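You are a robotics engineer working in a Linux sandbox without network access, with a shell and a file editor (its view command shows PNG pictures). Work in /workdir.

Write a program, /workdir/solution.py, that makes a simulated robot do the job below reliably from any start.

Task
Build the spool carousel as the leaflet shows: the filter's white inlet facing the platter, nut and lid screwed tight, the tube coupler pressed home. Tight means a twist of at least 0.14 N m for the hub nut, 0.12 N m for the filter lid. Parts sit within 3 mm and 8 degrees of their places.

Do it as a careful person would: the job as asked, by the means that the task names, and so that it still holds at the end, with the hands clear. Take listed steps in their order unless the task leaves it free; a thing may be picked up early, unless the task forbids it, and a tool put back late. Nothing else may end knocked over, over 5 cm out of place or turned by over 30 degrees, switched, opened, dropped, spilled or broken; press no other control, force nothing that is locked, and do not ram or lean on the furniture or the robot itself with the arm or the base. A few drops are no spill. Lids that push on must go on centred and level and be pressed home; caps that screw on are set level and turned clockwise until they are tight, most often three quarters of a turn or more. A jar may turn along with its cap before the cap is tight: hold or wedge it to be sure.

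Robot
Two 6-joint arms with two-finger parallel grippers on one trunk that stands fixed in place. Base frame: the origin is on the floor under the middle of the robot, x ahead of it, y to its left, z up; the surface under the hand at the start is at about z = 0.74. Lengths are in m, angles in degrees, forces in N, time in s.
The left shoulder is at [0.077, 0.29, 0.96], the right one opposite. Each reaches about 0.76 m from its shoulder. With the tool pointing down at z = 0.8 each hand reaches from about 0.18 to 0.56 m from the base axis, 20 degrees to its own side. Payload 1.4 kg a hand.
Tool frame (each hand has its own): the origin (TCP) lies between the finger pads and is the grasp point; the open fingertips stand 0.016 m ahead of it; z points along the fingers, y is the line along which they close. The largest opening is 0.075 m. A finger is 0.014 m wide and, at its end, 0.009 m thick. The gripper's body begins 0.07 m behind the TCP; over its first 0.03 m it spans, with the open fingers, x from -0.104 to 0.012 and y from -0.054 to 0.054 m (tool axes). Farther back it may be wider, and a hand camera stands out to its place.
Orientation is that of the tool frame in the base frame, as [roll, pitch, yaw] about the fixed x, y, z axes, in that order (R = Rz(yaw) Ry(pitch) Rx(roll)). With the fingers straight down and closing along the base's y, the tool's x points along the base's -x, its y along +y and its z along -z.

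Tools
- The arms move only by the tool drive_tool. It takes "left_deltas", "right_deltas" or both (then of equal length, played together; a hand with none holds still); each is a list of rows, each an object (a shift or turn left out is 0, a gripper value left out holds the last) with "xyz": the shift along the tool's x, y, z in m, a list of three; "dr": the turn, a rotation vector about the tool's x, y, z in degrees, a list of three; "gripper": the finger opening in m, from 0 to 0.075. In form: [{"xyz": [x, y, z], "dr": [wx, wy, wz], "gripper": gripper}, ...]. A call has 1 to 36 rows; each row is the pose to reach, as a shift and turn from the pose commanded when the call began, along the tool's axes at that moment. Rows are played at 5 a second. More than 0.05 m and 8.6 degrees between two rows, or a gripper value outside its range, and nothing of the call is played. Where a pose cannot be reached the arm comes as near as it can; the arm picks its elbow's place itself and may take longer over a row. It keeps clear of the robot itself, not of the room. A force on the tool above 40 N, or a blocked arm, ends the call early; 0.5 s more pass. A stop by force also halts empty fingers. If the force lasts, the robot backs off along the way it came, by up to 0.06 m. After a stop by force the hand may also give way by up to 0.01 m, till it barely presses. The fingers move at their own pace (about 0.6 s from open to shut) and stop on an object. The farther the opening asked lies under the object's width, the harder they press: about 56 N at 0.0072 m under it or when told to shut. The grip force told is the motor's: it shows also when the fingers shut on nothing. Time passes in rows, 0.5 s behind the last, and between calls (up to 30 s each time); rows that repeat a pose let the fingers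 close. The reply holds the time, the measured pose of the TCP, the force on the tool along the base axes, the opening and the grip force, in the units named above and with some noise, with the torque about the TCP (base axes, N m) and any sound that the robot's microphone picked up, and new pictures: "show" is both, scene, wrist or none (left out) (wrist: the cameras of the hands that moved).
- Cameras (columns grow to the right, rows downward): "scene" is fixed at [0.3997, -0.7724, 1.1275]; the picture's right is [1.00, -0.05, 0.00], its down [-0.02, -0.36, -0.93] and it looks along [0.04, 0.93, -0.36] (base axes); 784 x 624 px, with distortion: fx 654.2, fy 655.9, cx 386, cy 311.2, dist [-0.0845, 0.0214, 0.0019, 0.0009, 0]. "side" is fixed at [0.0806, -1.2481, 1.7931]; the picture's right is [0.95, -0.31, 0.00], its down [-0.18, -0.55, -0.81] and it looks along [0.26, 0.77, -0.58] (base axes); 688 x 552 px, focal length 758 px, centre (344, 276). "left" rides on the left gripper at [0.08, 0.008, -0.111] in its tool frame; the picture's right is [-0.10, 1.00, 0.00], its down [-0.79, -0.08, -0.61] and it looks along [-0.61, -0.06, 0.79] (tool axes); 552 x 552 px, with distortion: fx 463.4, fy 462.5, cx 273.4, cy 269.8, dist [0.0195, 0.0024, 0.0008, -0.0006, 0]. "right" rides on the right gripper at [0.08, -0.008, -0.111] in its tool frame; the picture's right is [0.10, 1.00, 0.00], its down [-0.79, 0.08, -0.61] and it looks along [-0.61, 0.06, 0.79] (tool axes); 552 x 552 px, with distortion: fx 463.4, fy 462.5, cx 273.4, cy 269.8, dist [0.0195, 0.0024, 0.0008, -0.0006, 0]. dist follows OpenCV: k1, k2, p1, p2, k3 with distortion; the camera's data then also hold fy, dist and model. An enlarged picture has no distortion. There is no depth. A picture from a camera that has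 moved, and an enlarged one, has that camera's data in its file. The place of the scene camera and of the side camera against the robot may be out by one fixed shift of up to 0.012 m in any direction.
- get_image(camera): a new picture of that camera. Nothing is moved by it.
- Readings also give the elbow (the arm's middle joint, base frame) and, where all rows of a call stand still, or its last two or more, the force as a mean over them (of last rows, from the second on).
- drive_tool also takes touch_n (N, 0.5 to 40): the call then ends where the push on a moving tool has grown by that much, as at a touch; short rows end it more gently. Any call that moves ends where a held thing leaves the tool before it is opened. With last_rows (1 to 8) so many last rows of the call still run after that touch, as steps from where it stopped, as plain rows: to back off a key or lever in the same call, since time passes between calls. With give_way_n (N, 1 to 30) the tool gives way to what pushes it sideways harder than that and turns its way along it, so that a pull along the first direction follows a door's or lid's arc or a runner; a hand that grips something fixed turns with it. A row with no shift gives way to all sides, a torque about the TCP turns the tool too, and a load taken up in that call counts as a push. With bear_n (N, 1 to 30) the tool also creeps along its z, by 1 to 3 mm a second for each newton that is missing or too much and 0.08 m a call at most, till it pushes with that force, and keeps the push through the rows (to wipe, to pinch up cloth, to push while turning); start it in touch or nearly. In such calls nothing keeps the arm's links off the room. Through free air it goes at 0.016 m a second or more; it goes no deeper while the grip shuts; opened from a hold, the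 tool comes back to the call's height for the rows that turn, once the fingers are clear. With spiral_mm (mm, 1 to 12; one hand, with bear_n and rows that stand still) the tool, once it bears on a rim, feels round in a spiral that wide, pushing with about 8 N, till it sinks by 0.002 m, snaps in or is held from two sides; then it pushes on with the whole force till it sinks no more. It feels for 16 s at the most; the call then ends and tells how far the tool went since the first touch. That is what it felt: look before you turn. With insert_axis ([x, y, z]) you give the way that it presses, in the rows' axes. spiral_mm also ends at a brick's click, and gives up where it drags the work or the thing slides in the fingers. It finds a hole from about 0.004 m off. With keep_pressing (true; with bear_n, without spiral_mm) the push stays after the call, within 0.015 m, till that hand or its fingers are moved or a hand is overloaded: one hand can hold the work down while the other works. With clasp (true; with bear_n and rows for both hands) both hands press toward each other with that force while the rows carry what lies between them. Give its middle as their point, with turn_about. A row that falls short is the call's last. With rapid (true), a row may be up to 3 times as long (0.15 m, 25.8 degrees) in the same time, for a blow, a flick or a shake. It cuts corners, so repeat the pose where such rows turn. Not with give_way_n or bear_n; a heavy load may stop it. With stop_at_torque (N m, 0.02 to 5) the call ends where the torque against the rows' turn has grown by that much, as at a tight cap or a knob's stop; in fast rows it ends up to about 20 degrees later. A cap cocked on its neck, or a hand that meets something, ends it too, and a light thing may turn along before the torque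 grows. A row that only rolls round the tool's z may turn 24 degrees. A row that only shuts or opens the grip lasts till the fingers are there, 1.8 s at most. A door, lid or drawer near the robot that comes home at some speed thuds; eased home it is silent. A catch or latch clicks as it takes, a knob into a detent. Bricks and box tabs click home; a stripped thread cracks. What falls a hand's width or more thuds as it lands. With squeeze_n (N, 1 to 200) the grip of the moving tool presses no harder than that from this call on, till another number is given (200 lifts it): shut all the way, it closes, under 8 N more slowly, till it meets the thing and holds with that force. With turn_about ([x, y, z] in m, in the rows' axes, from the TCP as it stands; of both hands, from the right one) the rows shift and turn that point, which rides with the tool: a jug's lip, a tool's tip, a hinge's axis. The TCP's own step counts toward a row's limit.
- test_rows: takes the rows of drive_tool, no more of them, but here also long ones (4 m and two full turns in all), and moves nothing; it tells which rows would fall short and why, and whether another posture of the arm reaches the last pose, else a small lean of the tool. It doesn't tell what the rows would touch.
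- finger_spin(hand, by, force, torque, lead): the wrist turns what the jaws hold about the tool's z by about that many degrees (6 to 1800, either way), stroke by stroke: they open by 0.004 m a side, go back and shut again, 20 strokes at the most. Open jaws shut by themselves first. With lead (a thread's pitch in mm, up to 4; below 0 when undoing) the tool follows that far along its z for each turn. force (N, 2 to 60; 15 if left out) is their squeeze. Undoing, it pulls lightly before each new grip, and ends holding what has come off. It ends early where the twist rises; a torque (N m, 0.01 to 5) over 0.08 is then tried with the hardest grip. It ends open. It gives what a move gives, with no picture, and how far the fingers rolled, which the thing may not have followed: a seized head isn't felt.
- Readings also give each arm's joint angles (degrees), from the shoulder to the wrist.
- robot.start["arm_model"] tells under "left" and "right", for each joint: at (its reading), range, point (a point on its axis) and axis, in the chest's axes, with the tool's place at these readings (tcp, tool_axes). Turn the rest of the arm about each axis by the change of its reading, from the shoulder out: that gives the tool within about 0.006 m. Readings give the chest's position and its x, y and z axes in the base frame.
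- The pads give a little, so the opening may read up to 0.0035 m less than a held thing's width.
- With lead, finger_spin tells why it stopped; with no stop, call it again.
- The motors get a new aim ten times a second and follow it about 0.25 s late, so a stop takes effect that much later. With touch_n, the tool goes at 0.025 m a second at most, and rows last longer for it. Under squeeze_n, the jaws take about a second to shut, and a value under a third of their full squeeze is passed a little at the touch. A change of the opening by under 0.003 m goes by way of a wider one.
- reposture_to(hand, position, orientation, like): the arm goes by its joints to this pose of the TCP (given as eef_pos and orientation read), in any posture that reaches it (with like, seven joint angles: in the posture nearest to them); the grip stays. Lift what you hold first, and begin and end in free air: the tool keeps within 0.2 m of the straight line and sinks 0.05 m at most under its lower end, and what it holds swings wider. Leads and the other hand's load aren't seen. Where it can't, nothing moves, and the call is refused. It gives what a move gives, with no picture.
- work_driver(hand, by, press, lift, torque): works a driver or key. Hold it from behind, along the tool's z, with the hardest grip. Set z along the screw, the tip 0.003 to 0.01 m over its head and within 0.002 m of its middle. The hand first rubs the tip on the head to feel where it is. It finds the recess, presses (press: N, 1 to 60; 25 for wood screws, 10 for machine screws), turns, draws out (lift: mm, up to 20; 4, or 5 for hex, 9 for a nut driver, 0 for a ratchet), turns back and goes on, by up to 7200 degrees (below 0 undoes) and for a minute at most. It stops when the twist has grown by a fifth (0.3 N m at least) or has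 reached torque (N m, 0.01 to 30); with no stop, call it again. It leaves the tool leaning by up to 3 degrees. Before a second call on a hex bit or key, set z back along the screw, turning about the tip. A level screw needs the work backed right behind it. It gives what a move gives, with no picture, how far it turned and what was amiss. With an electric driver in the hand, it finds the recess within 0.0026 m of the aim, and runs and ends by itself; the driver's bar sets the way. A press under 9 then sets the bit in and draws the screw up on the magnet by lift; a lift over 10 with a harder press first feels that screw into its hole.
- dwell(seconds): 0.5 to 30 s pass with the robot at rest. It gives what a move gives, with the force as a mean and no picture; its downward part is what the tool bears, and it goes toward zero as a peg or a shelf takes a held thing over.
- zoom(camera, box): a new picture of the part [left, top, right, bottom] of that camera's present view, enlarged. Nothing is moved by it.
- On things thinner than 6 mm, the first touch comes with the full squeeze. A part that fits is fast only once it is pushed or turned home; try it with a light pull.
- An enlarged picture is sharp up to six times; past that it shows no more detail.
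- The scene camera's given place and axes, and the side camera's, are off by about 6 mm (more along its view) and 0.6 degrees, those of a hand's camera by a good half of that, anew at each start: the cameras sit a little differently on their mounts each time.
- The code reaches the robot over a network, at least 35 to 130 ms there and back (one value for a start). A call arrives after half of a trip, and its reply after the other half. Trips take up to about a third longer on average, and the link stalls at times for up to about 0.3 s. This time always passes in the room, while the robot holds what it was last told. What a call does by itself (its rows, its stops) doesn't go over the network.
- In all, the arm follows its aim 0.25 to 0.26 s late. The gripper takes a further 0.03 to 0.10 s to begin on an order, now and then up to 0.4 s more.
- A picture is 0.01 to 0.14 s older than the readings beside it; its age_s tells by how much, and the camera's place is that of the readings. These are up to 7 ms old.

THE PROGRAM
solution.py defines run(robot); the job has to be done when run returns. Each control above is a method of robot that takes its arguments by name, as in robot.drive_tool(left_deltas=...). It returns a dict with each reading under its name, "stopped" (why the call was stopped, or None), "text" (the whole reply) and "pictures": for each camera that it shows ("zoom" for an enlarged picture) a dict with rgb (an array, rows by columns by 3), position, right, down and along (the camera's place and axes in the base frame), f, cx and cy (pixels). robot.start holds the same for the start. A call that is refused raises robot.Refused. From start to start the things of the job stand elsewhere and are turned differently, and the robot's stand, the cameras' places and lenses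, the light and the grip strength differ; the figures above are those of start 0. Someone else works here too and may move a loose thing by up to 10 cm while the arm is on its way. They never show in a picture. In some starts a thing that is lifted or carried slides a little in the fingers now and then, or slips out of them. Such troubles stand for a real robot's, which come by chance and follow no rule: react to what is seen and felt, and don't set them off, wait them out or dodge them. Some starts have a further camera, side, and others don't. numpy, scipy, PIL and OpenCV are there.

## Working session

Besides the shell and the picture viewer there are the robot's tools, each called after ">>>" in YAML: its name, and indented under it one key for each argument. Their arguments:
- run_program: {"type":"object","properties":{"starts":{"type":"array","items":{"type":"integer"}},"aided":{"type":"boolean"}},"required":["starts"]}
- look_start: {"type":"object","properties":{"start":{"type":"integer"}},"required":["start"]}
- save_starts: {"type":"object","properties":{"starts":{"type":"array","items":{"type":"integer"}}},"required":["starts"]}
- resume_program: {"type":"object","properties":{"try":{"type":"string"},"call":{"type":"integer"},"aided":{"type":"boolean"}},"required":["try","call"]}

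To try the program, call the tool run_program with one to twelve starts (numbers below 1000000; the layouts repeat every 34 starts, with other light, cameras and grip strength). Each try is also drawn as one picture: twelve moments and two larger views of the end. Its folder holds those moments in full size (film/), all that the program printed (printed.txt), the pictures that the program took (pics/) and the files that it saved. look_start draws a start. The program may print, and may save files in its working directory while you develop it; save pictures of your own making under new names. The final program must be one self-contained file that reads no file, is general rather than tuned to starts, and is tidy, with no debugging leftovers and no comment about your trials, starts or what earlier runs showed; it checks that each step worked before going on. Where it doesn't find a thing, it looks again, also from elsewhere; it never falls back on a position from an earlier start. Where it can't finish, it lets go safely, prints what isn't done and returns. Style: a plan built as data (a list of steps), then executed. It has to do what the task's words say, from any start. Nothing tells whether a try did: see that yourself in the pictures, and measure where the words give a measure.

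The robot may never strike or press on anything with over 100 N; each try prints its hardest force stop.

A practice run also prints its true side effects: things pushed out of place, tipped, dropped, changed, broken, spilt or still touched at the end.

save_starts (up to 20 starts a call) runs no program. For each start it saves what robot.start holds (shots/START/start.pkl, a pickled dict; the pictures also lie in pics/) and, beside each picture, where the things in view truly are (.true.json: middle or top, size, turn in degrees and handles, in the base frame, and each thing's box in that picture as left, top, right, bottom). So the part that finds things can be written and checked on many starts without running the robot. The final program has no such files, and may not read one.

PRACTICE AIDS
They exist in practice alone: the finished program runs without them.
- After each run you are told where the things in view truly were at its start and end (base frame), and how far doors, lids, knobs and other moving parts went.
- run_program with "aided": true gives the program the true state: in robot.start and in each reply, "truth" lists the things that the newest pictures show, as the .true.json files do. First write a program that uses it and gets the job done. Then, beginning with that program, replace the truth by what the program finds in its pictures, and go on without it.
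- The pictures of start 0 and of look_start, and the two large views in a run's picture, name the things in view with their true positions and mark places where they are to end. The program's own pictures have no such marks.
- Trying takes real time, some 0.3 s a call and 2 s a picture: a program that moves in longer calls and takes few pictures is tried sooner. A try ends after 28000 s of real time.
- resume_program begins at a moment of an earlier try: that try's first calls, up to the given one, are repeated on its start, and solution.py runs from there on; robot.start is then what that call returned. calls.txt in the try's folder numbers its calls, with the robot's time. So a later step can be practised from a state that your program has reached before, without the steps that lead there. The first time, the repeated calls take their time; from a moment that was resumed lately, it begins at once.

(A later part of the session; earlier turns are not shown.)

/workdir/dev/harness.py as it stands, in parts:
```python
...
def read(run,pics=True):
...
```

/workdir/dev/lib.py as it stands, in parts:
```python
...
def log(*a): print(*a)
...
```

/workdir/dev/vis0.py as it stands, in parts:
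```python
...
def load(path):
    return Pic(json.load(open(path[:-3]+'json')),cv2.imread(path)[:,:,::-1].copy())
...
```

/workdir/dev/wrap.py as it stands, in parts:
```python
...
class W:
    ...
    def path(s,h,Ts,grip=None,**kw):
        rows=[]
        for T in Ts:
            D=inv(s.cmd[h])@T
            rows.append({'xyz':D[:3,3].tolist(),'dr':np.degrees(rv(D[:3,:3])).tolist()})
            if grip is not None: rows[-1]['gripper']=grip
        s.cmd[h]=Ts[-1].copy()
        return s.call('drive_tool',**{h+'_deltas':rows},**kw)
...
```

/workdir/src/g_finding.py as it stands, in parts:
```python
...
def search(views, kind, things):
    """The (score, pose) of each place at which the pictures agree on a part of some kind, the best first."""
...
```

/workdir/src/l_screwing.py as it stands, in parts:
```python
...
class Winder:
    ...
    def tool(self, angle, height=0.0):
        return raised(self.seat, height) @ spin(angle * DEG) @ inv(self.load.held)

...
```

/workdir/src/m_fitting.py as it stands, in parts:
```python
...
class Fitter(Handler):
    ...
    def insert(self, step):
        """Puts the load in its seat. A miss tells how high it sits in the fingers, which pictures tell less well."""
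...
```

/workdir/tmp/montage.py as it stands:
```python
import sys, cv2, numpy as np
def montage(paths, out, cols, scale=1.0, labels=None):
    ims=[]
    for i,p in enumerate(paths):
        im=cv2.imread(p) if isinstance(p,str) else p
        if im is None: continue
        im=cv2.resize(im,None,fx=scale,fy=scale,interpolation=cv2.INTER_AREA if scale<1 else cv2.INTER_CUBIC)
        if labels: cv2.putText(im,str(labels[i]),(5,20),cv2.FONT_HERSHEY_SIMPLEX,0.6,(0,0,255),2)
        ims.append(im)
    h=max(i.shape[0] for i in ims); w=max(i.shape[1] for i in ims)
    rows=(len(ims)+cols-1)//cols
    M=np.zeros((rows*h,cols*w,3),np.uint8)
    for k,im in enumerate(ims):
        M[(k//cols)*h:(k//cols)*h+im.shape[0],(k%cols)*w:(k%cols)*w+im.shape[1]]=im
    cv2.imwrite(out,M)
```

```bash
cd /workdir; cat dev/harness.py dev/tail.py; python3 - <<'E'
import pickle
r=pickle.load(open(f'/workdir/runs/042_start151/fits.pkl','rb'))
print({k:(type(v), getattr(v,'shape',None)) for k,v in r.items()})
E
```

```text
"""development-only wrapper: records every call so that a run can be replayed offline"""
import pickle,time,os,json,glob,cv2,numpy as np
class Rec:
    def __init__(s,robot):
        s._r=robot;s.start=robot.start;s.Refused=robot.Refused;s.n=0;s.f=open('rec.pkl','wb');s.k=0;s.real=0;s._dump(('start',{},robot.start))
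    def _dump(s,e):
        r=e[2]
        if isinstance(r,dict):
            r=dict(r);r['pictures']={k:dict(p,rgb=cv2.imencode('.png',np.asarray(p['rgb']),[cv2.IMWRITE_PNG_COMPRESSION,1])[1]) for k,p in r.get('pictures',{}).items()}
        if s.f.tell()>30e6: s.k+=1;s.f=open(f'rec{s.k}.pkl','wb')
        pickle.dump((e[0],e[1],r),s.f);s.f.flush()
    def __getattr__(s,name):
        if name.startswith('_'): raise AttributeError(name)
        def call(**kw):
            t=time.time()
            try: r=getattr(s._r,name)(**kw)
            except s.Refused as e: s._dump((name,kw,str(e)));raise
            s.real+=time.time()-t;s.n+=1;s._dump((name,kw,r));return r
        return call
def read(run,pics=True):
    F=sorted(glob.glob(f'/workdir/runs/{run}/rec*.pkl'),key=lambda f:(len(f),f));f=open(F.pop(0),'rb')
    while True:
        try: e=pickle.load(f)
        except EOFError:
            if not F: return
            f=open(F.pop(0),'rb');continue
        if isinstance(e[2],dict) and pics:
            for p in e[2]['pictures'].values(): p['rgb']=cv2.imdecode(p['rgb'],1)
        yield e
class End(BaseException): pass
class Replay:
    class Refused(Exception): pass
    def __init__(s,run,upto=10**9,skip=0):
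        s.it=read(run);s.start=next(s.it)[2];s.n=0;s.upto=upto;s.real=0
        for _ in range(skip): e=next(s.it);s.n+=1
    def __getattr__(s,name):
        if name.startswith('_'): raise AttributeError(name)
        def call(**kw):
            e=next(s.it,None)
            while e is not None and e[1].get('camera')=='scene': s.n+=1;e=next(s.it,None)
            if e is None or s.n>=s.upto: raise End('end')
            if e[0]!=name: raise End(f'diverged at {s.n+1}: {name} vs {e[0]}')
            if isinstance(e[2],str): raise s.Refused(e[2])
            s.n+=1;return e[2]
        return call
import os,glob,io,traceback
_LOG=open('log.txt','w');_N=[0];_R=[None]
def log(*a):
    r=_R[0];print(f'[{r.n if r else 0}]',*a,file=_LOG,flush=True)
def step_text(T,T0,axes=None):
    d=difference(T,T0);d=d if axes is None else axes.T@d
    return '(%.1f %.1f %.1f | %.1f %.1f %.1f)'%(*d[:3]/MM,*d[3:]/DEG)
def tool_text(T): return 'at %.0f %.0f %.0f yaw %.0f pitch %.0f'%(*T[:3,3]/MM,bearing(T[:3,1])/DEG-90,-np.arctan2(T[2,0],-T[2,2])/DEG)
def show(view,text,items):
    os.makedirs('dbg',exist_ok=True);im=view.rgb[:,:,::-1].copy()
    for shape,T,others in items:
        P,D,w=outline(view,shape,T,others)
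        for p,x in zip(view.project(apply(T,P)) if len(P) else [],w): cv2.circle(im,tuple(int(round(v*8)) for v in p),8,(0,0,255) if x>.9 else (255,128,0),-1,cv2.LINE_AA,3)
    cv2.putText(im,f'{_R[0].n} {text}',(5,22),0,.7,(255,0,255),2);_N[0]+=1
    cv2.imwrite(f'dbg/{_R[0].n:04d}_{_N[0]:03d}_{text.split()[0]}.jpg',im)
    pickle.dump(dict(text=text,n=_R[0].n,place=view.place,tool=view.tool,opening=view.source[3],white=np.median(view.rgb[::9,::9]/(view.balanced[::9,::9]+1e-3),(0,1)),poses=[(next((k for k,s in SHAPES.items() if s is sh),'post'),T,[(next((k for k,s in SHAPES.items() if s is o),None),To) for o,To in ot]) for sh,T,ot in items]),_FITS);_FITS.flush()
_FITS=open('fits.pkl','wb')
SIDE=False;RETRY=True
def sound(arm): return ' '.join(f'{k}: {v}' for k,v in arm.reply.items() if not k.startswith(('left','right','chest')) and k not in('t','text','pictures') and v is not None)[:150]
def side_look(arm,point,r=.035):
    if not SIDE: return
    v=View(_R[0].scene);u,w=v.project(point).astype(int).tolist();h=max(int(r/v.pixel_size(point)),40)
    im=arm.robot.zoom(camera='scene',box=[u-h,w-h,u+h,w+h])['pictures']['zoom']['rgb']
    os.makedirs('dbg',exist_ok=True);cv2.imwrite(f'dbg/{_R[0].n:04d}_side.jpg',np.asarray(im)[:,:,::-1])
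class _P(pickle.Pickler):
    def persistent_id(s,o):
        if o is _R[0]: return 'robot'
        if isinstance(o,type) and globals().get(o.__name__) is o and o.__module__==__name__: return o.__name__
class _U(pickle.Unpickler):
    def persistent_load(s,k): return _R[0] if k=='robot' else globals()[k]
def _key(r): return '%.2f_%.4f_%.4f'%(r['t'],r['left_eef_pos'][0],r['right_eef_pos'][0])
def checkpoint(bench,i):
    r=_R[0];reply=r.dwell(seconds=.5);os.makedirs('/workdir/state',exist_ok=True)
    for a in bench.arms: a.take(reply)
    _P(open(f'/workdir/state/{_key(reply)}.pkl','wb')).dump((bench,i,r.scene,r.n));log('CHECKPOINT step',i,'t',reply['t'],'real %.0f'%(time.time()-_T0))
def begin(robot):
    global _T0;_T0=time.time()
    r=_R[0]=Rec(robot);f=f'/workdir/state/{_key(robot.start)}.pkl'
    if robot.start['t']>0:
        bench,i,r.scene,r.n=_U(open(f,'rb')).load();return bench,i
    r.scene=robot.start['pictures']['scene'];bench=Fitter(r,PLAN);bench.prepare();return bench,0
{'text': (<class 'str'>, None), 'n': (<class 'int'>, None), 'place': (<class 'numpy.ndarray'>, (4, 4)), 'tool': (<class 'numpy.ndarray'>, (4, 4)), 'opening': (<class 'float'>, None), 'white': (<class 'numpy.ndarray'>, (3,)), 'poses': (<class 'list'>, None)}
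```

```bash
cd /workdir; cat dev/lib.py | head -20; cat > dev/an76.py <<'E'
import sys,glob,re,pickle,numpy as np
sys.path.insert(0,'/workdir/dev')
from harness import read
from scipy.spatial.transform import Rotation as Ro
rows=[]
for d in sorted(glob.glob('/workdir/runs/04[02]_*')+glob.glob('/workdir/runs/039_*')+glob.glob('/workdir/runs/035_*')):
    L=open(d+'/log.txt').read().split('STEP coupler',1)
    if len(L)<2: continue
    L=L[1].splitlines()
    try:
        b=next(i for i,l in enumerate(L) if 'sunk to' in l)
    except StopIteration: continue
    name=[l for l in L[:b] if re.search(r'\] coupler (left|right)',l)][-1].split()[2]
    n=int(L[b-1][1:].split(']')[0])
    P=[]
    for l in L[b+1:]:
        m=re.match(r'\[\d+\]   press (\d+) \[([^\]]*)\]',l)
        if not m: break
        P.append((int(m[1]),np.array(m[2].split(),float)))
    f=open(d+'/fits.pkl','rb');tool=None
    while True:
        try: e=pickle.load(f)
        except EOFError: break
        if e['n']==n: tool=e['tool']
    k=0;last=None
    for e in read(d.split('/')[-1],False):
        if isinstance(e[2],dict):
            if name+'_eef_pos' in e[2]: last=e[2]
            if k==n: break
            k+=1
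    R=Ro.from_euler('xyz',last[name+'_orientation'],degrees=True).as_matrix();p=np.array(last[name+'_eef_pos'])
    sh=np.array([.06,.3 if name=='left' else -.3]);r=tool[:2,3]-sh;r/=np.linalg.norm(r);t=np.array([-r[1],r[0]])
    rn=p[:2]-sh;rn/=np.linalg.norm(rn);tn=np.array([-rn[1],rn[0]])
    dr=np.degrees(tool[:2,2]@r-R[:2,2]@rn);dt=np.degrees(tool[:2,2]@t-R[:2,2]@tn)
    q=[x for F,x in P if F in(11,15)];m=np.mean(q,0)
    rows.append((dr,m[:2]@r,dt,m[:2]@t))
    print(d[-12:],name,'lean r %.1f drift r %.1f | lean t %.1f drift t %.1f'%rows[-1],'n',len(P),flush=True)
A=np.array(rows);print(np.corrcoef(A.T).round(2));print(np.polyfit(A[:,0],A[:,1],1),np.polyfit(A[:,2],A[:,3],1))
E
python3 dev/an76.py
```

```text
"""loads the src files into one namespace (development only)"""
import glob,os,sys,pickle,time
sys.path.insert(0,'/workdir/tmp')
from montage import montage
for _f in sorted(glob.glob(os.environ.get('SRC','/workdir/src')+'/[a-y]_*.py')):
    exec(compile(open(_f).read(),_f,'exec'),globals())
np.set_printoptions(precision=2,suppress=True,linewidth=190)
def overlay(view,items,sc=1.0,box=None,r=1):
    im=cv2.resize(view.rgb[:,:,::-1].copy(),None,fx=sc,fy=sc,interpolation=cv2.INTER_CUBIC)
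    for k,it in enumerate(items):
        shape,T=it[:2];P,D,w=outline(view,shape,T,it[2] if len(it)>2 else ())
        if len(P)==0: continue
        for p,x in zip(view.project(apply(T,P)),w):
            cv2.circle(im,tuple(int(round(v*8)) for v in (p+.5)*sc-.5),8*r,[(0,0,255),(255,0,255),(0,255,0)][k%3] if x>.9 else (255,128,0),-1,cv2.LINE_AA,3)
    if box is not None:
        c=(view.project(box[0])*sc).astype(int);h=int(box[1]/view.pixel_size(box[0])*sc)
        im=cv2.getRectSubPix(im,(2*h,2*h),tuple(map(float,c)));im=cv2.resize(im,(box[2],box[2]),interpolation=cv2.INTER_AREA)
    return im
from harness import *
def load_run(run):
035_start168 right lean r -0.8 drift r 0.5 | lean t -1.8 drift t -1.6 n 4
/035_start52 right lean r 2.0 drift r -1.5 | lean t 1.1 drift t 0.4 n 4
/035_start54 right lean r 1.7 drift r -3.0 | lean t 0.5 drift t -0.1 n 4
/035_start55 right lean r -2.1 drift r -2.3 | lean t -1.8 drift t -0.5 n 4
/035_start56 right lean r 1.8 drift r -0.9 | lean t 1.6 drift t 2.0 n 4
/035_start57 right lean r -1.4 drift r -2.7 | lean t 1.0 drift t 0.4 n 4
/035_start59 left lean r -2.0 drift r -1.2 | lean t -0.4 drift t -0.2 n 4
/035_start60 right lean r 2.9 drift r 0.2 | lean t -0.3 drift t -2.5 n 4
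039_start101 right lean r -3.1 drift r -3.2 | lean t -2.2 drift t -1.1 n 4
039_start102 right lean r -0.8 drift r -1.9 | lean t -0.5 drift t 0.1 n 4
/039_start34 right lean r -1.0 drift r -1.3 | lean t -0.5 drift t 0.2 n 4
/039_start35 left lean r -1.0 drift r -3.1 | lean t 2.7 drift t -0.4 n 4
/039_start62 right lean r -1.9 drift r -0.9 | lean t 0.4 drift t -0.4 n 4
/039_start67 right lean r -3.3 drift r -3.8 | lean t -2.1 drift t -1.1 n 4
/039_start69 left lean r -1.0 drift r -3.1 | lean t 2.3 drift t -1.2 n 6
/039_start96 right lean r -2.0 drift r -1.0 | lean t 0.5 drift t 0.2 n 4
040_start103 left lean r -1.5 drift r -3.9 | lean t 1.9 drift t 3.1 n 4
040_start104 left lean r -1.4 drift r -2.2 | lean t 0.5 drift t 0.3 n 5
040_start105 left lean r -1.6 drift r -1.2 | lean t -0.1 drift t 0.0 n 4
040_start106 left lean r 0.8 drift r -0.7 | lean t -1.0 drift t -0.0 n 4
040_start107 left lean r 1.9 drift r 2.7 | lean t -0.2 drift t -0.2 n 4
040_start108 left lean r 3.6 drift r 0.3 | lean t 0.8 drift t 0.2 n 4
040_start109 right lean r 1.3 drift r -1.4 | lean t 1.5 drift t -1.9 n 4
040_start110 right lean r 2.2 drift r -0.1 | lean t -1.6 drift t -0.7 n 4
042_start119 left lean r -0.3 drift r -2.1 | lean t 0.4 drift t 0.3 n 4
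042_start120 right lean r 1.8 drift r 0.1 | lean t 1.0 drift t 0.3 n 4
042_start121 left lean r 1.0 drift r 0.9 | lean t 1.6 drift t 0.9 n 4
042_start122 right lean r 1.4 drift r -1.8 | lean t 0.5 drift t 0.1 n 5
042_start123 right lean r -2.4 drift r -0.3 | lean t -1.8 drift t -0.4 n 5
042_start124 right lean r 1.9 drift r -1.0 | lean t 1.7 drift t 2.4 n 4
042_start125 right lean r -1.3 drift r -4.2 | lean t 0.9 drift t 0.2 n 4
042_start151 right lean r -1.6 drift r -5.7 | lean t -0.8 drift t 0.7 n 5
[[ 1.    0.54  0.35  0.07]
 [ 0.54  1.   -0.07 -0.15]
 [ 0.35 -0.07  1.    0.43]
 [ 0.07 -0.15  0.43  1.  ]]
[ 0.48694518 -1.46221534] [ 0.36141776 -0.08527575]
```

```bash
cd /workdir; cat src/c_parts.py; for d in runs/04[02]_* runs/039_* runs/035_*; do echo -n "$d: "; awk '/STEP coupler/{f=1} f' $d/log.txt | grep -E 'shut' | tail -1 | cut -c1-60; done
```

```text
# ---------------------------------------------------------------------------------------------
# The kit. Each part has its origin in the middle of its underside; the base has it under the axle.
# ---------------------------------------------------------------------------------------------

def at(x=0.0, y=0.0, z=0.0, turn=0.0):
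    """A pose given in mm and degrees."""
    return pose(rot(UP * turn * DEG), np.array([x, y, z]) * MM)


def make_base():
    wall = [(x, side * x, z) for x, z in ((6.2, 6), (10.2, 6), (10.2, 26), (7.2, 26), (6.2, 25)) for side in (-1, 1)]
    return Shape([plate('dark', (-71.9, 139.9), (-71.9, 71.9), (1.8, 6), 0.8), tube('steel', 36, 48, 6, 6.05),
                  Turned('steel', [(0, 6), (3.87, 6), (3.87, 65.6), (2.9, 67), (0, 67)])]
                 + [Convex('orange', wall, at(120, turn=a)) for a in range(0, 360, 90)], 2 * np.pi)


def make_cage():
    solids = [tube('yellow', 4.4, 12, 0, 17.2)]
    for turn in range(0, 360, 60):
        pocket = at(turn=turn) @ at(42)
        solids += [tube('yellow', 9.95, 13.5, 0, 6.1, pocket), block('yellow', (11, 29.5), (-3, 3), (0, 4.5), at(turn=turn)),
                   block('yellow', (12.5, 29.5), (-3, 3), (0, 4.5), pocket @ at(turn=120))]
    return Shape(solids, 60 * DEG)


def make_housing():
    cup = [(0, 14.6), (15.4, 14.6), (16, 15.2), (16, 32.2), (13.45, 32.2), (13.45, 37.8), (10.55, 37.8), (10.55, 18), (0, 18)]
    inlet = [(0, 15.5), (4, 15.5), (4, 21.2), (4.9, 24.2), (0, 24.2)]
    return Shape([prism('orange', 4, [(10.2, 0), (10.2, 14.6)]), Turned('orange', cup),
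                  Turned('pale', inlet, pose(rot([0, -np.pi / 2, 0]), UP * 24.3 * MM))], 2 * np.pi)


def make_tray():
    pin = [(0, 6), (6.5, 6), (6.5, 16), (3.5, 16), (3.5, 21), (0, 21)]
    return Shape([block('pale', (-140, 140), (-50, 50), (2, 6)), block('pale', (-10, 10), (-10, 10), (6, 18), at(0, 27.5)),
                  tube('pale', 3.2, 6.8, 6, 15, at(55, 27.5))]
                 + [Turned('pale', pin, at(x, 27.5)) for x in (-115, -60)]
                 + [tube('pale', 6.5, 9.5, 6, 9, at(x, -27.3)) for x in range(-115, 116, 46)], 2 * np.pi)


def make_leaflet():
    """The leaning sheet, known by the teal disc in its lower corner."""
    sheet = pose(rot([0, -61.7 * DEG, 0]), np.array([-21.7, 0, 3.4]) * MM)
    return Shape([block('pale', (0, 297), (-85, 334), (-3, 0), sheet), block('dark', (11, 79.7), (-65.3, 34.9), (0, 0.05), sheet),
                  tube('teal', 12, 29.5, 0.05, 0.1, sheet @ at(45.8))], 2 * np.pi)


SHAPES = {
    'base': make_base(), 'cage': make_cage(), 'housing': make_housing(), 'tray': make_tray(), 'leaflet': make_leaflet(),
    'ball': Shape([Ball('steel', 9.5)]),
    'platter': Shape([disc('teal', 4.6, 65, 4, 0.8), tube('dark', 52, 60, 4, 4.3),
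                      Turned('teal', [(4.6, 4), (17, 4), (17, 25.3), (16.3, 26), (11.4, 26), (11.4, 19), (4.6, 19)])]),
    'adapter': Shape([Turned('pale', [(17.45, 0), (25.75, 0), (25.75, 11.7), (21.65, 21.8), (17.45, 21.8)])]),
    'bearing': Shape([disc('steel', 4.05, 11, 7, 0.55), tube('red', 6, 9.42, 7, 7.03)]),
    'washer': Shape([disc('yellow', 4.6, 9.95, 2, 0.45)]),
    'nut': Shape([disc('green', 4.4, 14.2, 12, 0.3, lobes=(10, 1.75))], 36 * DEG),
    'post': Shape([prism('blue', 4, [(5, 0), (6.03, 1), (6.03, 79), (5, 80)], flat=0.8)], 90 * DEG),
    'felt': Shape([disc('pink', 0, 10, 19.2, 0.95)]),
    'lid': Shape([disc('dark', 3.2, 17.6, 12.7, 0.45, lobes=(18, 0.88))], 20 * DEG),
    'coupler': Shape([Turned('yellow', [(0, 0), (2, 0), (2.95, 1.2), (2.95, 6), (0, 6)]), prism('yellow', 6, [(6, 6), (6, 17)]),
                      tube('blue', 0, 5.03, 17, 20), tube('pale', 0, 2, 20, 46)], 60 * DEG),
}
POST_IN_HOLDER = Shape([prism('blue', 4, [(6.03, 11.2), (6.03, 79), (5, 80)], flat=0.8)], 90 * DEG)
CUP, INLET = Shape(SHAPES['housing'].solids[:-1]), Shape(SHAPES['housing'].solids[-1:])
TRAY_SEATS = {'bearing': at(-115, 27.5, 16), 'washer': at(-60, 27.5, 16), 'post': at(0, 27.5, 6)}


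def lying(radius, roll=0.0):
    """The pose of a part that has fallen on its side."""
    return at(z=radius) @ pose(rot([0, np.pi / 2, 0])) @ at(turn=roll)


@dataclass(frozen=True)
class Spot:
    """How a grey part shows from above: a disc, at some height, that is brighter (sign 1) or darker than a ring."""
    height: float
    disc: float
    ring: float
    sign: int
    least: float


@dataclass(frozen=True)
class Hold:
    """Where the fingers take a part: its width there, their ends' height and how much higher these may be, in mm.

    sides: the yaws, in degrees, from which the hand may come; squeeze: how hard it holds, in N;
    shown: the least share of its edges that a picture of it in the fingers must show;
    pace: how far it is carried in a row, in mm; little for a part that would roll on if it fell.
    """
    width: float
    tips: float
    slack: float = 4.0
    sides: tuple = tuple(range(0, 360, 10))
    squeeze: float = 25
    shown: float = 0.6
    pace: float = 30

    @property
    def opening(self):
        """How far the fingers are open, in m, as they come down on it."""
        return (self.width + 11) * MM


@dataclass(frozen=True)
class Kind:
    """cue: the colour or the Spot that gives a part away; rests: the poses in which it may lie;
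    fallen: how it is held if it lies on its side and `hold` will not do for that."""
    cue: object
    hold: Hold = None
    rests: tuple = (at(),)
    fallen: Hold = None


# In the order in which they are searched for: what has been found helps to find the rest.
KINDS = {
    'leaflet': Kind('teal'),
    'platter': Kind('teal', Hold(34, 10, shown=0.3)),
    'cage': Kind('yellow', Hold(24, 8, shown=0.3)),
    'bearing': Kind('red', Hold(22, 2.5, slack=2), (at(z=16), at())),
    'washer': Kind('yellow', Hold(20, -4, slack=3), (at(z=16), at())),
    'tray': Kind('pale'),
    'post': Kind('blue', Hold(12, 58, sides=(0, 90, 180, 270), shown=0.3), (at(z=6), lying(6))),
    'housing': Kind('orange', Hold(32, 16, sides=(*range(0, 41, 10), *range(140, 221, 10), *range(320, 360, 10)), shown=0.3),
                    (at(), lying(16, 90), lying(16, 0), lying(16, -90))),
    'nut': Kind('green', Hold(27.5, 3, squeeze=40)),
    'felt': Kind('pink', Hold(20, 10), (at(), lying(10))),
    'coupler': Kind('blue', Hold(12, 9.5, sides=tuple(range(30, 360, 60)), squeeze=40), (at(), lying(6)),
                    Hold(4, 29, slack=6, squeeze=40)),
    'adapter': Kind(Spot(22, 13, 19.5, -1, 10), Hold(51.5, 3)),
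    'lid': Kind(Spot(8, 14, 27, -1, 20), Hold(35, 3)),
    'ball': Kind(Spot(13, 2.5, 8, 1, 12), Hold(19, 4.5, slack=3, shown=0, pace=12)),
}
runs/040_start103: [615]   shut 12.7 38.7 [-0.09  0.16  1.31]
runs/040_start104: [663]   shut 12.4 36.5 [ 0.56 -0.36  0.68]
runs/040_start105: [607]   shut 12.7 33.3 [-0.24 -0.08  0.63]
runs/040_start106: [602]   shut 12.4 38.0 [-0.42  0.62  1.29]
runs/040_start107: [576]   shut 12.6 32.6 [-0.42 -0.69 -0.16]
runs/040_start108: [603]   shut 12.4 32.6 [-0.4  -0.25  1.29]
runs/040_start109: [614]   shut 12.5 37.2 [0.06 0.05 0.87]
runs/040_start110: [644]   shut 12.5 34.6 [ 0.5   0.05 -0.12]
runs/042_start119: [642]   shut 12.4 32.7 [ 0.11 -0.04  0.33]
runs/042_start120: [616]   shut 12.4 35.4 [-0.41 -0.27  0.5 ]
runs/042_start121: [668]   shut 12.6 37.8 [ 0.02 -0.91 -0.06]
runs/042_start122: [705]   shut 12.6 32.7 [1.38 0.62 0.18]
runs/042_start123: [700]   shut 12.5 36.7 [-0.32  0.73  0.5 ]
runs/042_start124: [712]   shut 12.6 34.8 [0.07 0.25 0.23]
runs/042_start125: [720]   shut 12.7 37.4 [1.05 0.51 1.59]
runs/042_start151: [718]   shut 2.4 49.9 [ 0.77 -0.12  2.5 ]
runs/039_start101: [589]   shut 12.4 39.4 [0.95 1.27 1.33]
runs/039_start102: [629]   shut 12.6 35.9 [-0.66 -0.29  0.71]
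runs/039_start34: [638]   shut 12.4 38.1 [-0.87 -0.95  0.6 ]
runs/039_start35: [671]   shut 12.3 37.0 [-0.44  0.16  1.4 ]
runs/039_start62: [603]   shut 12.3 35.8 [-0.15 -0.5   0.64]
runs/039_start67: [606]   shut 12.4 38.5 [0.45 0.33 1.26]
runs/039_start69: [628]   shut 12.6 39.1 [ 0.26 -0.26  1.09]
runs/039_start96: [665]   shut 12.5 36.4 [-0.69 -0.54 -0.33]
runs/035_start168: [804]   shut 2.5 50.9 [ 0.32 -0.57  2.42]
runs/035_start52: [644]   shut 12.5 36.7 [-1.5  -1.35 -2.1 ]
runs/035_start54: [770]   shut 12.5 32.9 [-0.63 -0.74  0.19]
runs/035_start55: [639]   shut 12.4 35.1 [ 0.35 -0.34  1.25]
runs/035_start56: [648]   shut 12.5 37.2 [ 0.34 -0.7  -0.65]
runs/035_start57: [667]   shut 12.4 40.6 [1.1  0.48 0.66]
runs/035_start59: [606]   shut 12.2 39.1 [ 1.15 -0.57  0.17]
runs/035_start60: [605]   shut 12.6 36.0 [0.43 0.52 0.72]
```

```bash
cd /workdir; cat src/i_bench.py; cat src/j_grasps.py
```

```text
# ---------------------------------------------------------------------------------------------
# The bench: the arms, and what they have seen
# ---------------------------------------------------------------------------------------------

# Where the left hand goes to look over the table (x, y, z, yaw and pitch in degrees); the right one mirrors it.
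SURVEY = [(0.22, 0.16, 0.95, 15, -20), (0.26, 0.08, 1.0, 30, 0), (0.26, 0.28, 1.0, 45, 0), (0.30, 0.28, 1.0, 75, 0),
          (0.50, 0.28, 0.95, 45, 10), (0.46, 0.28, 1.0, 15, 10), (0.46, 0.12, 0.95, -30, 10), (0.30, 0.16, 1.0, -60, 10)]
# Until it has been seen, the table is taken to be covered with things, and with taller ones at the back.
UNSEEN = [(0.45, 0, 0, 0.3, 0.6, 0, 0.84), (0.88, 0, 0, 0.3, 0.6, 0, 0.93), (0.93, 0, 0, 0.3, 0.6, 0, 1.01)]
NEAREST_WALL = 0.42
CLOSE_BY = [3 * MM, 3 * MM, 0.3 * MM, 0.3 * DEG, 0.3 * DEG, 10 * DEG]
ASKEW = [3 * MM, 3 * MM, 1.5 * MM, 10 * DEG, 10 * DEG, 10 * DEG]


class Bench:
    """Keeps the poses of the things that are known; `built` lists those that are in their places."""

    def __init__(self, robot, plan):
        self.arms = [Arm(robot, 'left', 1), Arm(robot, 'right', -1)]
        self.counts = Counter(['leaflet', 'tray'] + [step.kind for step in plan])
        self.things, self.built, self.mistakes = [], [], []
        self.clutter, self.wall, self.area = UNSEEN, np.inf, None
        self.working = None

    def all(self, kind):
        return [t for t in self.things if t.kind == kind]

    def loose(self, kind):
        return [t for t in self.all(kind) if t not in self.built]

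    @property
    def base(self):
        return self.built[0]

    def besides(self, *things):
        return [t for t in self.things if t not in things]

    # Getting about

    def nearest_first(self, point):
        return sorted(self.arms, key=lambda arm: np.linalg.norm(point - arm.chain.shoulder))

    def room(self, arm, *ignored):
        """What an arm must keep clear of."""
        side = arm.chain.side
        body = [(0.07, 0.3 * side, 0, 0, 0, 0.06, 1.1), (0.2, -0.33 * side, 0, 0.2, 0.08, 0, 1.4)]
        boxes = [box for t in self.besides(*ignored) if t.kind != 'leaflet'
                 for box in footprints(t.shape, t.pose) if box[-1] > TABLE + 7.5 * MM]
        leaflet = next((t.pose for t in self.all('leaflet')), None)
        return Room(boxes + body + reckoned_shelf(arm) + self.clutter, leaflet, self.wall)

    def go(self, arm, T, grip=None, load=None, show=True):
        """Takes an arm to a pose, with the other one out of its way."""
        if self.working is not arm:
            if self.working:
                self.park(self.working)
            arm.anchor()
        self.working = arm
        spheres, room, pace = hull(max(arm.width, grip or 0)), self.room(arm), 45
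        if load:
            spheres, room, pace = np.vstack([spheres, load.spheres]), self.room(arm, load.part), load.hold.pace
        arm.follow(route(arm, T, room, spheres, pace * MM), hold=2, grip=grip, show=show)

    def park(self, arm):
        self.go(arm, tool_pose([0.27, 0.33 * arm.chain.side, 1.05], 0, 14 * DEG), show=False)
        self.working = None

    def tour(self, arm, poses):
        """Pictures from those of some poses that an arm gets to."""
        views = []
        for T in poses:
            with suppress(Trouble):
                self.go(arm, T, WIDE_OPEN)
                views.append(arm.look())
        return views

    def survey(self, arm, variant=0):
        """Pictures of an arm's half of the table; each variant looks from somewhat different places."""
        side, shift = arm.chain.side, (-1) ** variant * min(variant, 1) * np.array([0.02, 0.04, 0, 12, 0])
        return self.tour(arm, [tool_pose([x, y * side, z], yaw * side * DEG, pitch * DEG)
                               for x, y, z, yaw, pitch in SURVEY + shift])

    def circle(self, arm, point, count, distances=(0.22, 0.28, 0.35)):
        """Poses, as different as may be, from which an arm sees a point."""
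        poses = viewpoints(arm, point, self.room(arm), distances)
        angles = arm.true.inverse(poses)
        easy = (angles[:, 1] > -15 * DEG) & (abs(angles[:, 5]) < 85 * DEG)
        poses, angles = poses[easy], angles[easy] * [2, 1.5, 1.5, 1.5, 2.5, 0.7]
        chosen = [np.linalg.norm(angles - angles.mean(0), axis=1).argmin()] if len(poses) else []
        while 0 < len(chosen) < count:
            chosen.append(np.linalg.norm(angles[:, None] - angles[chosen], axis=2).min(1).argmax())
        return poses[chosen[:1] + sorted(chosen[1:], key=lambda i: angles[i, 5])]

    def looks(self, arm, point, count, distances, load=None):
        """Pictures of a point, for as long as they are asked for: from where the hand is, then from round about."""
        if arm is self.working:
            yield arm.look()
        for T in self.circle(arm, point, count, distances):
            self.go(arm, T, load=load)
            yield arm.look()

    # Getting to know the table

    def prepare(self):
        """Looks the table over, calibrates both arms on the base and finds the parts."""
        for arm in self.arms:
            self.park(arm)
        self.wall, pictures, base = NEAREST_WALL, {arm: [] for arm in self.arms}, None
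        for variant in range(3):
            for arm in self.arms:
                views = self.survey(arm, variant)
                balance_white(arm, views)
                find_blur(arm, views)
                log(arm.name, 'blur', arm.blur)  #DEV
                find_mount(arm, views)
                pictures[arm] += [view.source for view in views]
            fits = [fit for arm in self.arms for source in pictures[arm] if (fit := find_base(arm.view(*source)))]
            if fits:
                base = max(fits, key=lambda fit: (fit.share - 0.45) * fit.seen).pose
                break
        if base is None:
            raise Trouble('the base is not to be seen')
        self.things = [Thing('base', self.calibrate_both(on_table(base)))]
        self.built = self.things[:]
        log('shelf', [np.array(reckoned_shelf(arm))[:, [3, 6]].T / MM for arm in self.arms])  #DEV
        views = [arm.view(*source) for arm in self.arms for source in pictures[arm]]
        self.take_stock(views)
        for variant in (1, 2):
            if self.missing():
                views += [view for arm in self.arms[::-1] for view in self.survey(arm, variant)]
                self.take_stock(views[-2 * len(SURVEY):])
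        if not self.all('leaflet'):
            raise Trouble('the leaflet is not to be seen')
        places = np.array([t.middle[:2] for t in self.things if t.kind != 'leaflet'])
        beyond = (0.45, places[:, 1].min() - 0.4, 0, 0.4, 0.3, 0, TABLE + 0.085)
        self.wall, self.clutter, self.area = find_wall(views), find_clutter(views, self.things) + [beyond], ConvexHull(places)

    def calibrate_both(self, base):
        """Calibrates the arms in turn, till it is clear that the base has stayed where it was. Gives its pose."""
        bases, seen = {}, {}
        for arm in self.arms[::-1] * 3:
            base, seen[arm] = self.calibrate_on(arm, base)
            stayed = any(apart(base, T) < (0.008 if other is arm else 0.028) for other, T in bases.items())
            log('  agree', [step_text(base, T) for T in bases.values()])  #DEV
            bases[arm] = base
            if stayed:
                one, other = bases.values()
                base = nudged(one, difference(other, one) / 2)
                log('  reconciled', apply(base, [0.034, 0, 0]) / MM, heading(base) / DEG, [calibrate(a, seen[a], base, f)[1].mean().round(2) for a in self.arms for f in (1, 1e-5)])  #DEV
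                for each in self.arms:
                    calibrate(each, seen[each], base, 1e-5)
                return base
        raise Trouble('the arms do not agree on where the base is')

    def calibrate_on(self, arm, base):
        """Calibrates an arm on pictures of the base from all sides. Gives the base's pose and the sightings."""
        for least, distances in ((0.74, (0.22, 0.28, 0.35)), (0.66, (0.25, 0.32)), (0.58, (0.24, 0.3, 0.38))):
            seen, misses = [], np.array([])
            for T in self.circle(arm, apply(base, [0.025, 0, 0]), 8, distances):
                for view in self.tour(arm, [T]):
                    fit = fit_base(view, [raised(base, z) @ spin(turn * DEG)
                                          for z in (0, 0.02, -0.02) for turn in (0, -6, 6, -12, 12)])
                    fit = fit if fit and fit.share > least else find_base(view)
                    if fit and fit.share > least:
                        seen.append((view, fit))
                        base, misses = calibrate(arm, seen, on_table(seen[0][1].pose), 1)
            log(arm.name, 'calibration', misses.round(1), np.array([f.share for _, f in seen]))  #DEV
            if (misses < 3).sum() >= max(5, len(misses) - 2):
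                return base, seen
            base = on_table(seen[-1][1].pose) if seen else base
            arm.adjust(arm.USUAL)
        raise Trouble(f'the {arm.name} arm could not be calibrated')

    def missing(self):
        return [kind for kind in KINDS if len(self.all(kind)) < self.counts[kind]]

    def take_stock(self, views):
        """Searches pictures for whatever is missing. Mere glints, and places that have misled before, need a better score."""
        for kind in self.missing():
            for score, T in search(views, kind, self.things):
                thing = Thing(kind, T)
                doubts = (kind == 'ball') + sum(k == kind and np.linalg.norm(thing.middle - p) < 0.012 for k, p in self.mistakes)
                credible = doubts < 2 and score > 0.25 + 0.15 * doubts
                if credible and kind in self.missing() and not taken(thing.middle, self.all(kind)):
                    if kind == 'post' and thing.upright and self.all('tray'):
                        thing.pose = raised(T, floor_under(thing.middle, self.things) - T[2, 3])
                    if kind in ('post', 'tray'):
                        thing.pose = refine(views, thing, self.things)
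                    self.things.append(thing)
                    log('found', kind, round(score, 2), thing.pose[:3, 3] / MM, 'lying' * int(T[2, 2] < 0.9))  #DEV

    def lose(self, part):
        """Forgets a part that is not where it was thought to be, and looks for it, unless it cannot have come off."""
        if part.wound < 200 and not part.fast:
            self.things.remove(part)
            self.mistakes.append((part.kind, part.middle))
            self.recover(part.kind, np.r_[part.middle[:2], TABLE])

    def recover(self, kind, point):
        """Looks for a part that has gone from a point: first round there, then all over the table."""
        arms, known = self.nearest_first(point), len(self.all(kind))
        self.take_stock(self.tour(arms[0], self.circle(arms[0], point, 3, (0.25, 0.3))))
        for variant, arm in product(range(3), arms):
            if len(self.all(kind)) == known:
                self.take_stock(self.survey(arm, variant))
        if len(self.all(kind)) == known:
            self.mistakes.clear()

    # Keeping track

    def shift(self, thing, T):
        """Takes a new pose for a thing; what is built moves with the base, and the balls with their cage."""
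        for part in self.besides(thing):
            if (part in self.built or part.wound > 0) and (thing is self.base or (thing.kind, part.kind) == ('cage', 'ball')):
                part.pose = T @ inv(thing.pose) @ part.pose
        thing.pose = T

    def track(self, view, thing, reach=0.014):
        """Brings a thing's pose up to date from a picture. Tells whether it was found near where it should be."""
        others = self.besides(thing)
        if thing.kind == 'ball':
            near = [(score, T) for score, T in glints(view, others) if apart(T, thing.pose) < reach]
            score, T = max(near, key=lambda pair: pair[0], default=(0.0, None))
        else:
            score, T = best_guess(view, thing.kind, [thing.pose], others, reach)
        if score > 0.4:
            self.shift(thing, T)
        return score > 0.4

    def track_around(self, view, part):
        """Brings up to date a part and its neighbours, if they show well in a picture and are not too tall or long to judge."""
        for thing in self.besides(*self.built):
            near = np.linalg.norm(thing.middle - part.middle) < 0.1 + thing.shape.radius
            compact = thing.kind not in ('leaflet', 'tray', 'post')
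            if near and compact and view.shows(apply(thing.pose, thing.shape.dots)).mean() > 0.7:
                if not self.track(view, thing) and thing is part:
                    self.track(view, thing, 0.03)

    def measure(self, arm, thing, guesses=None, spread=CLOSE_BY, reach=0.006, view=None, least=0.2):
        """Fits a thing to an enlarged picture. Gives the fit, or None if its edges and colours match less than `least`."""
        view = view or arm.zoom(thing.middle, thing.shape.size + reach + 0.002)
        shape, guesses = thing.shape, guesses or [thing.pose]
        ignored = self.all('tray') if thing.kind == 'post' else []
        others = in_the_way(view, shape, thing.pose, self.besides(thing, *ignored))
        if thing.kind == 'post' and guesses[0][2, 2] > 0.9 and guesses[0][2, 3] > TABLE + 3 * MM:
            shape = POST_IN_HOLDER
        view.confine(shape)
        tried = [pair for T in guesses for turn in shape.turns for pair in slides(view, shape, T @ spin(turn), reach, others, 4)]
        fit = best_fit(view, shape, tried, spread, others)
        if fit.share < 0.88 and shape.height > 4 * shape.radius:
            ahead = unit((thing.middle - view.eye) * [1, 1, 0])
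            fit = fit_rod(view, shape, fit.pose, np.outer(np.linspace(-1, 1, 11), ahead * max(reach, 0.006)), spread, others, 0)
        if thing.kind == 'housing' and fit.share > 0.4 and thing not in self.built:
            fit = best_turn(view, fit, spread, others)
        colours = likeness(view, thing.kind, fit.pose, others)
        show(view, f'{thing.kind} {fit.share:.2f} {colours:.2f}', [(shape, fit.pose, others)])  #DEV
        log('  measure', thing.kind, f'{fit.share:.2f} {colours:.2f} {fit.seen:.0f}', step_text(fit.pose, thing.pose))  #DEV
        return fit if fit.share > 0.3 and colours > 0.5 and fit.share * colours > least and fit.seen > 10 else None

    def locate(self, arm, part, reach):
        """Measures where a loose part is, and in which of its ways it lies. If it isn't there, it is looked for."""
        view, rests = arm.zoom(part.middle, part.shape.size + reach + 0.002), KINDS[part.kind].rests
        best = self.measure(arm, part, reach=reach, view=view)
        for rest in rests if len(rests) > 1 and (best is None or best.share < 0.85) else ():
            margin = 0.25 if part.kind == 'post' and (rest[2, 2] > 0.9) != part.upright else 0.06
            for score, T in sightings(view, part.kind, rest, self.besides(part)):
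                likely = score > 0.2 and not taken(T[:3, 3], self.besides(part))
                fit = likely and self.measure(arm, part, look_alikes(part.shape, T), reach=0.003, view=view)
                if fit and fit.share > (best.share + margin if best else 0.5):
                    best = fit
        if part.kind not in ('ball', 'post') and (best is None or best.share < 0.7):
            guesses = leaning(view, part, floor_under(part.middle, self.besides(part)))
            fit = self.measure(arm, part, guesses, ASKEW, 0.004, view)
            best = fit if fit and fit.share > 0.85 else best
        if best is None:
            self.lose(part)
            raise Trouble(f'the {part.kind} was not where it had been seen')
        part.pose = best.pose

    def scrutinize(self, part):
        """Takes a close look at a loose part."""
        dots, others = apply(part.pose, part.shape.dots), models(t for t in self.things if t.top > part.top)
        for arm in self.nearest_first(part.middle):
            poses = sorted(self.circle(arm, part.middle, 8, (0.18, 0.22, 0.28)),
                           key=lambda T: round(hidden(dots, (T @ arm.camera)[:3, 3], others).mean(), 1))
            for view in self.tour(arm, poses[:1]):
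                self.track_around(view, part)
                return self.locate(arm, part, 0.01)
        self.lose(part)
        raise Trouble(f'the {part.kind} cannot be seen from close by')


# ---------------------------------------------------------------------------------------------
# Choosing how to hold a part
# ---------------------------------------------------------------------------------------------

YAWS = np.arange(0, 360, 10)
PAD = np.array([0, 0, 11 * MM])
HOVER = 22 * MM
AWKWARD = 7.0


@dataclass(frozen=True)
class Seat:
    """Where a part is to go. It may be turned there by any multiple of `turns` degrees.

    It begins to engage `entry` above its pose, and the fingers let go of it `drop` above it.
    """
    pose: np.ndarray
    turns: int = 10
    entry: float = 0.0
    drop: float = 0.0
    stroke: int = 0


def grasps(part, things):
    """Tool poses in a part's frame, by pitch and yaw. The part's axis runs through PAD."""
    tips = part.hold.tips * MM
    if part.upright:
        pitches, tips = np.r_[-20:46:5], max(tips, floor_under(part.middle, things) - part.pose[2, 3] - 1.5 * MM)
    else:
        pitches = np.r_[-80:81:5]
    heights = tips + 5 * MM * np.cos(pitches * DEG) + 6 * MM * abs(np.sin(pitches * DEG))
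    if part.kind == 'ball':
        caged = any(t.kind == 'cage' and apart(t.pose, part.pose) < t.shape.radius + 0.01 for t in things)
        heights[:] = part.shape.radius + 3.5 * MM * caged
    row = [tool_pose(UP * height, 0, pitch * DEG) @ pose(p=-PAD) for height, pitch in zip(heights, pitches)]
    return np.array([spin(yaw * DEG) for yaw in YAWS]) @ np.array(row)[:, None]


def either_end(part):
    """The frames, in its own, that a part may be given: of a lying felt either end may become the top."""
    reversed_frame = pose(np.diag([1.0, -1.0, -1.0]), UP * part.shape.height)
    return [np.eye(4)] + [reversed_frame] * (part.kind == 'felt' and not part.upright)


def shortfall(value, enough):
    return np.maximum(1 - value / enough, 0) ** 2


def effort(arm, poses, room, opening, lift, fussiness):
    """How awkward each of some tool poses is; infinite where the hand cannot get down to it from `lift` above.

    `fussiness` is how much it matters that the camera looks down steeply, which makes it judge distances well.
    """
    T = poses.reshape(-1, 4, 4)
    reach = np.minimum(arm.room(T), arm.room(pose(p=UP * lift) @ T))
    costs, within = np.full(len(T), np.inf), reach > 3 * DEG
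    if within.any():
        T, eye, spheres = T[within], arm.camera[:3, 3], hull(opening)
        gaps = room.gaps(T, spheres)
        fingers, body = (gaps[:, chosen].min(1) for chosen in (spheres[:, 3] < 6 * MM, spheres[:, 3] > 6 * MM))
        sight = room.clearance(T, np.c_[np.linspace(0.25 * eye, eye, 12), np.full(12, 7 * MM)])
        slant = np.arccos(T[:, 2, :3] @ unit(eye - PAD))
        q = arm.true.inverse(T)
        costs[within] = (3 * shortfall(reach[within], 20 * DEG) + 5 * shortfall(fingers, 7 * MM) + 3 * shortfall(body, 22 * MM)
                         + 3 * (sight < 0) + fussiness * (np.maximum(slant - 30 * DEG, 0) / (20 * DEG)) ** 2
                         + 0.3 / np.tan(np.minimum(q[:, 2] - 14 * DEG, 90 * DEG)) ** 2
                         + 0.2 * q[:, 5] ** 2 + 4 * np.minimum(q[:, 1], 0) ** 2 + 0.5 * np.arccos(-T[:, 2, 2].clip(-1, 1)) ** 2
                         + np.where((fingers > 0.5 * MM) & (body > 4 * MM), 0, np.inf))
    return costs.reshape(poses.shape[:-2])


def taking_effort(arm, hold, poses, room):
    """The effort of taking a part with the tool at each pose of a table."""
    allowed = np.isin(YAWS, hold.sides) & (abs(poses[..., 2, 1]) < 0.18) & (poses[..., 2, 2] < -0.6)
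    costs = np.full(allowed.shape, np.inf)
    costs[allowed] = effort(arm, poses[allowed], room, hold.opening, 0.025, 0.3)
    return costs + 30 * poses[..., 2, 1] ** 2


def putting_effort(arm, hold, table, seat, room):
    """The effort of putting a part in its seat with the tool at each pose of a table, and of turning it there."""
    costs = effort(arm, raised(seat.pose, seat.drop) @ table, room, (hold.width + 8) * MM,
                   seat.entry - seat.drop + HOVER, 1.0 if seat.entry else 0.1)
    return np.mean([np.roll(costs, k, -1) for k in range(seat.stroke // 10 + 1)], 0)


def best_turned(costs, turns):
    """For each grasp the least cost, if the part may be turned by multiples of `turns` degrees."""
    return np.min([np.roll(costs, turn // 10, -1) for turn in range(0, 360, turns)], 0)


def unlike(poses, T):
    """Roughly the angle by which each of some poses is turned from T."""
    return np.linalg.norm(poses[..., :3, :3] - T[:3, :3], axis=(-2, -1))
```

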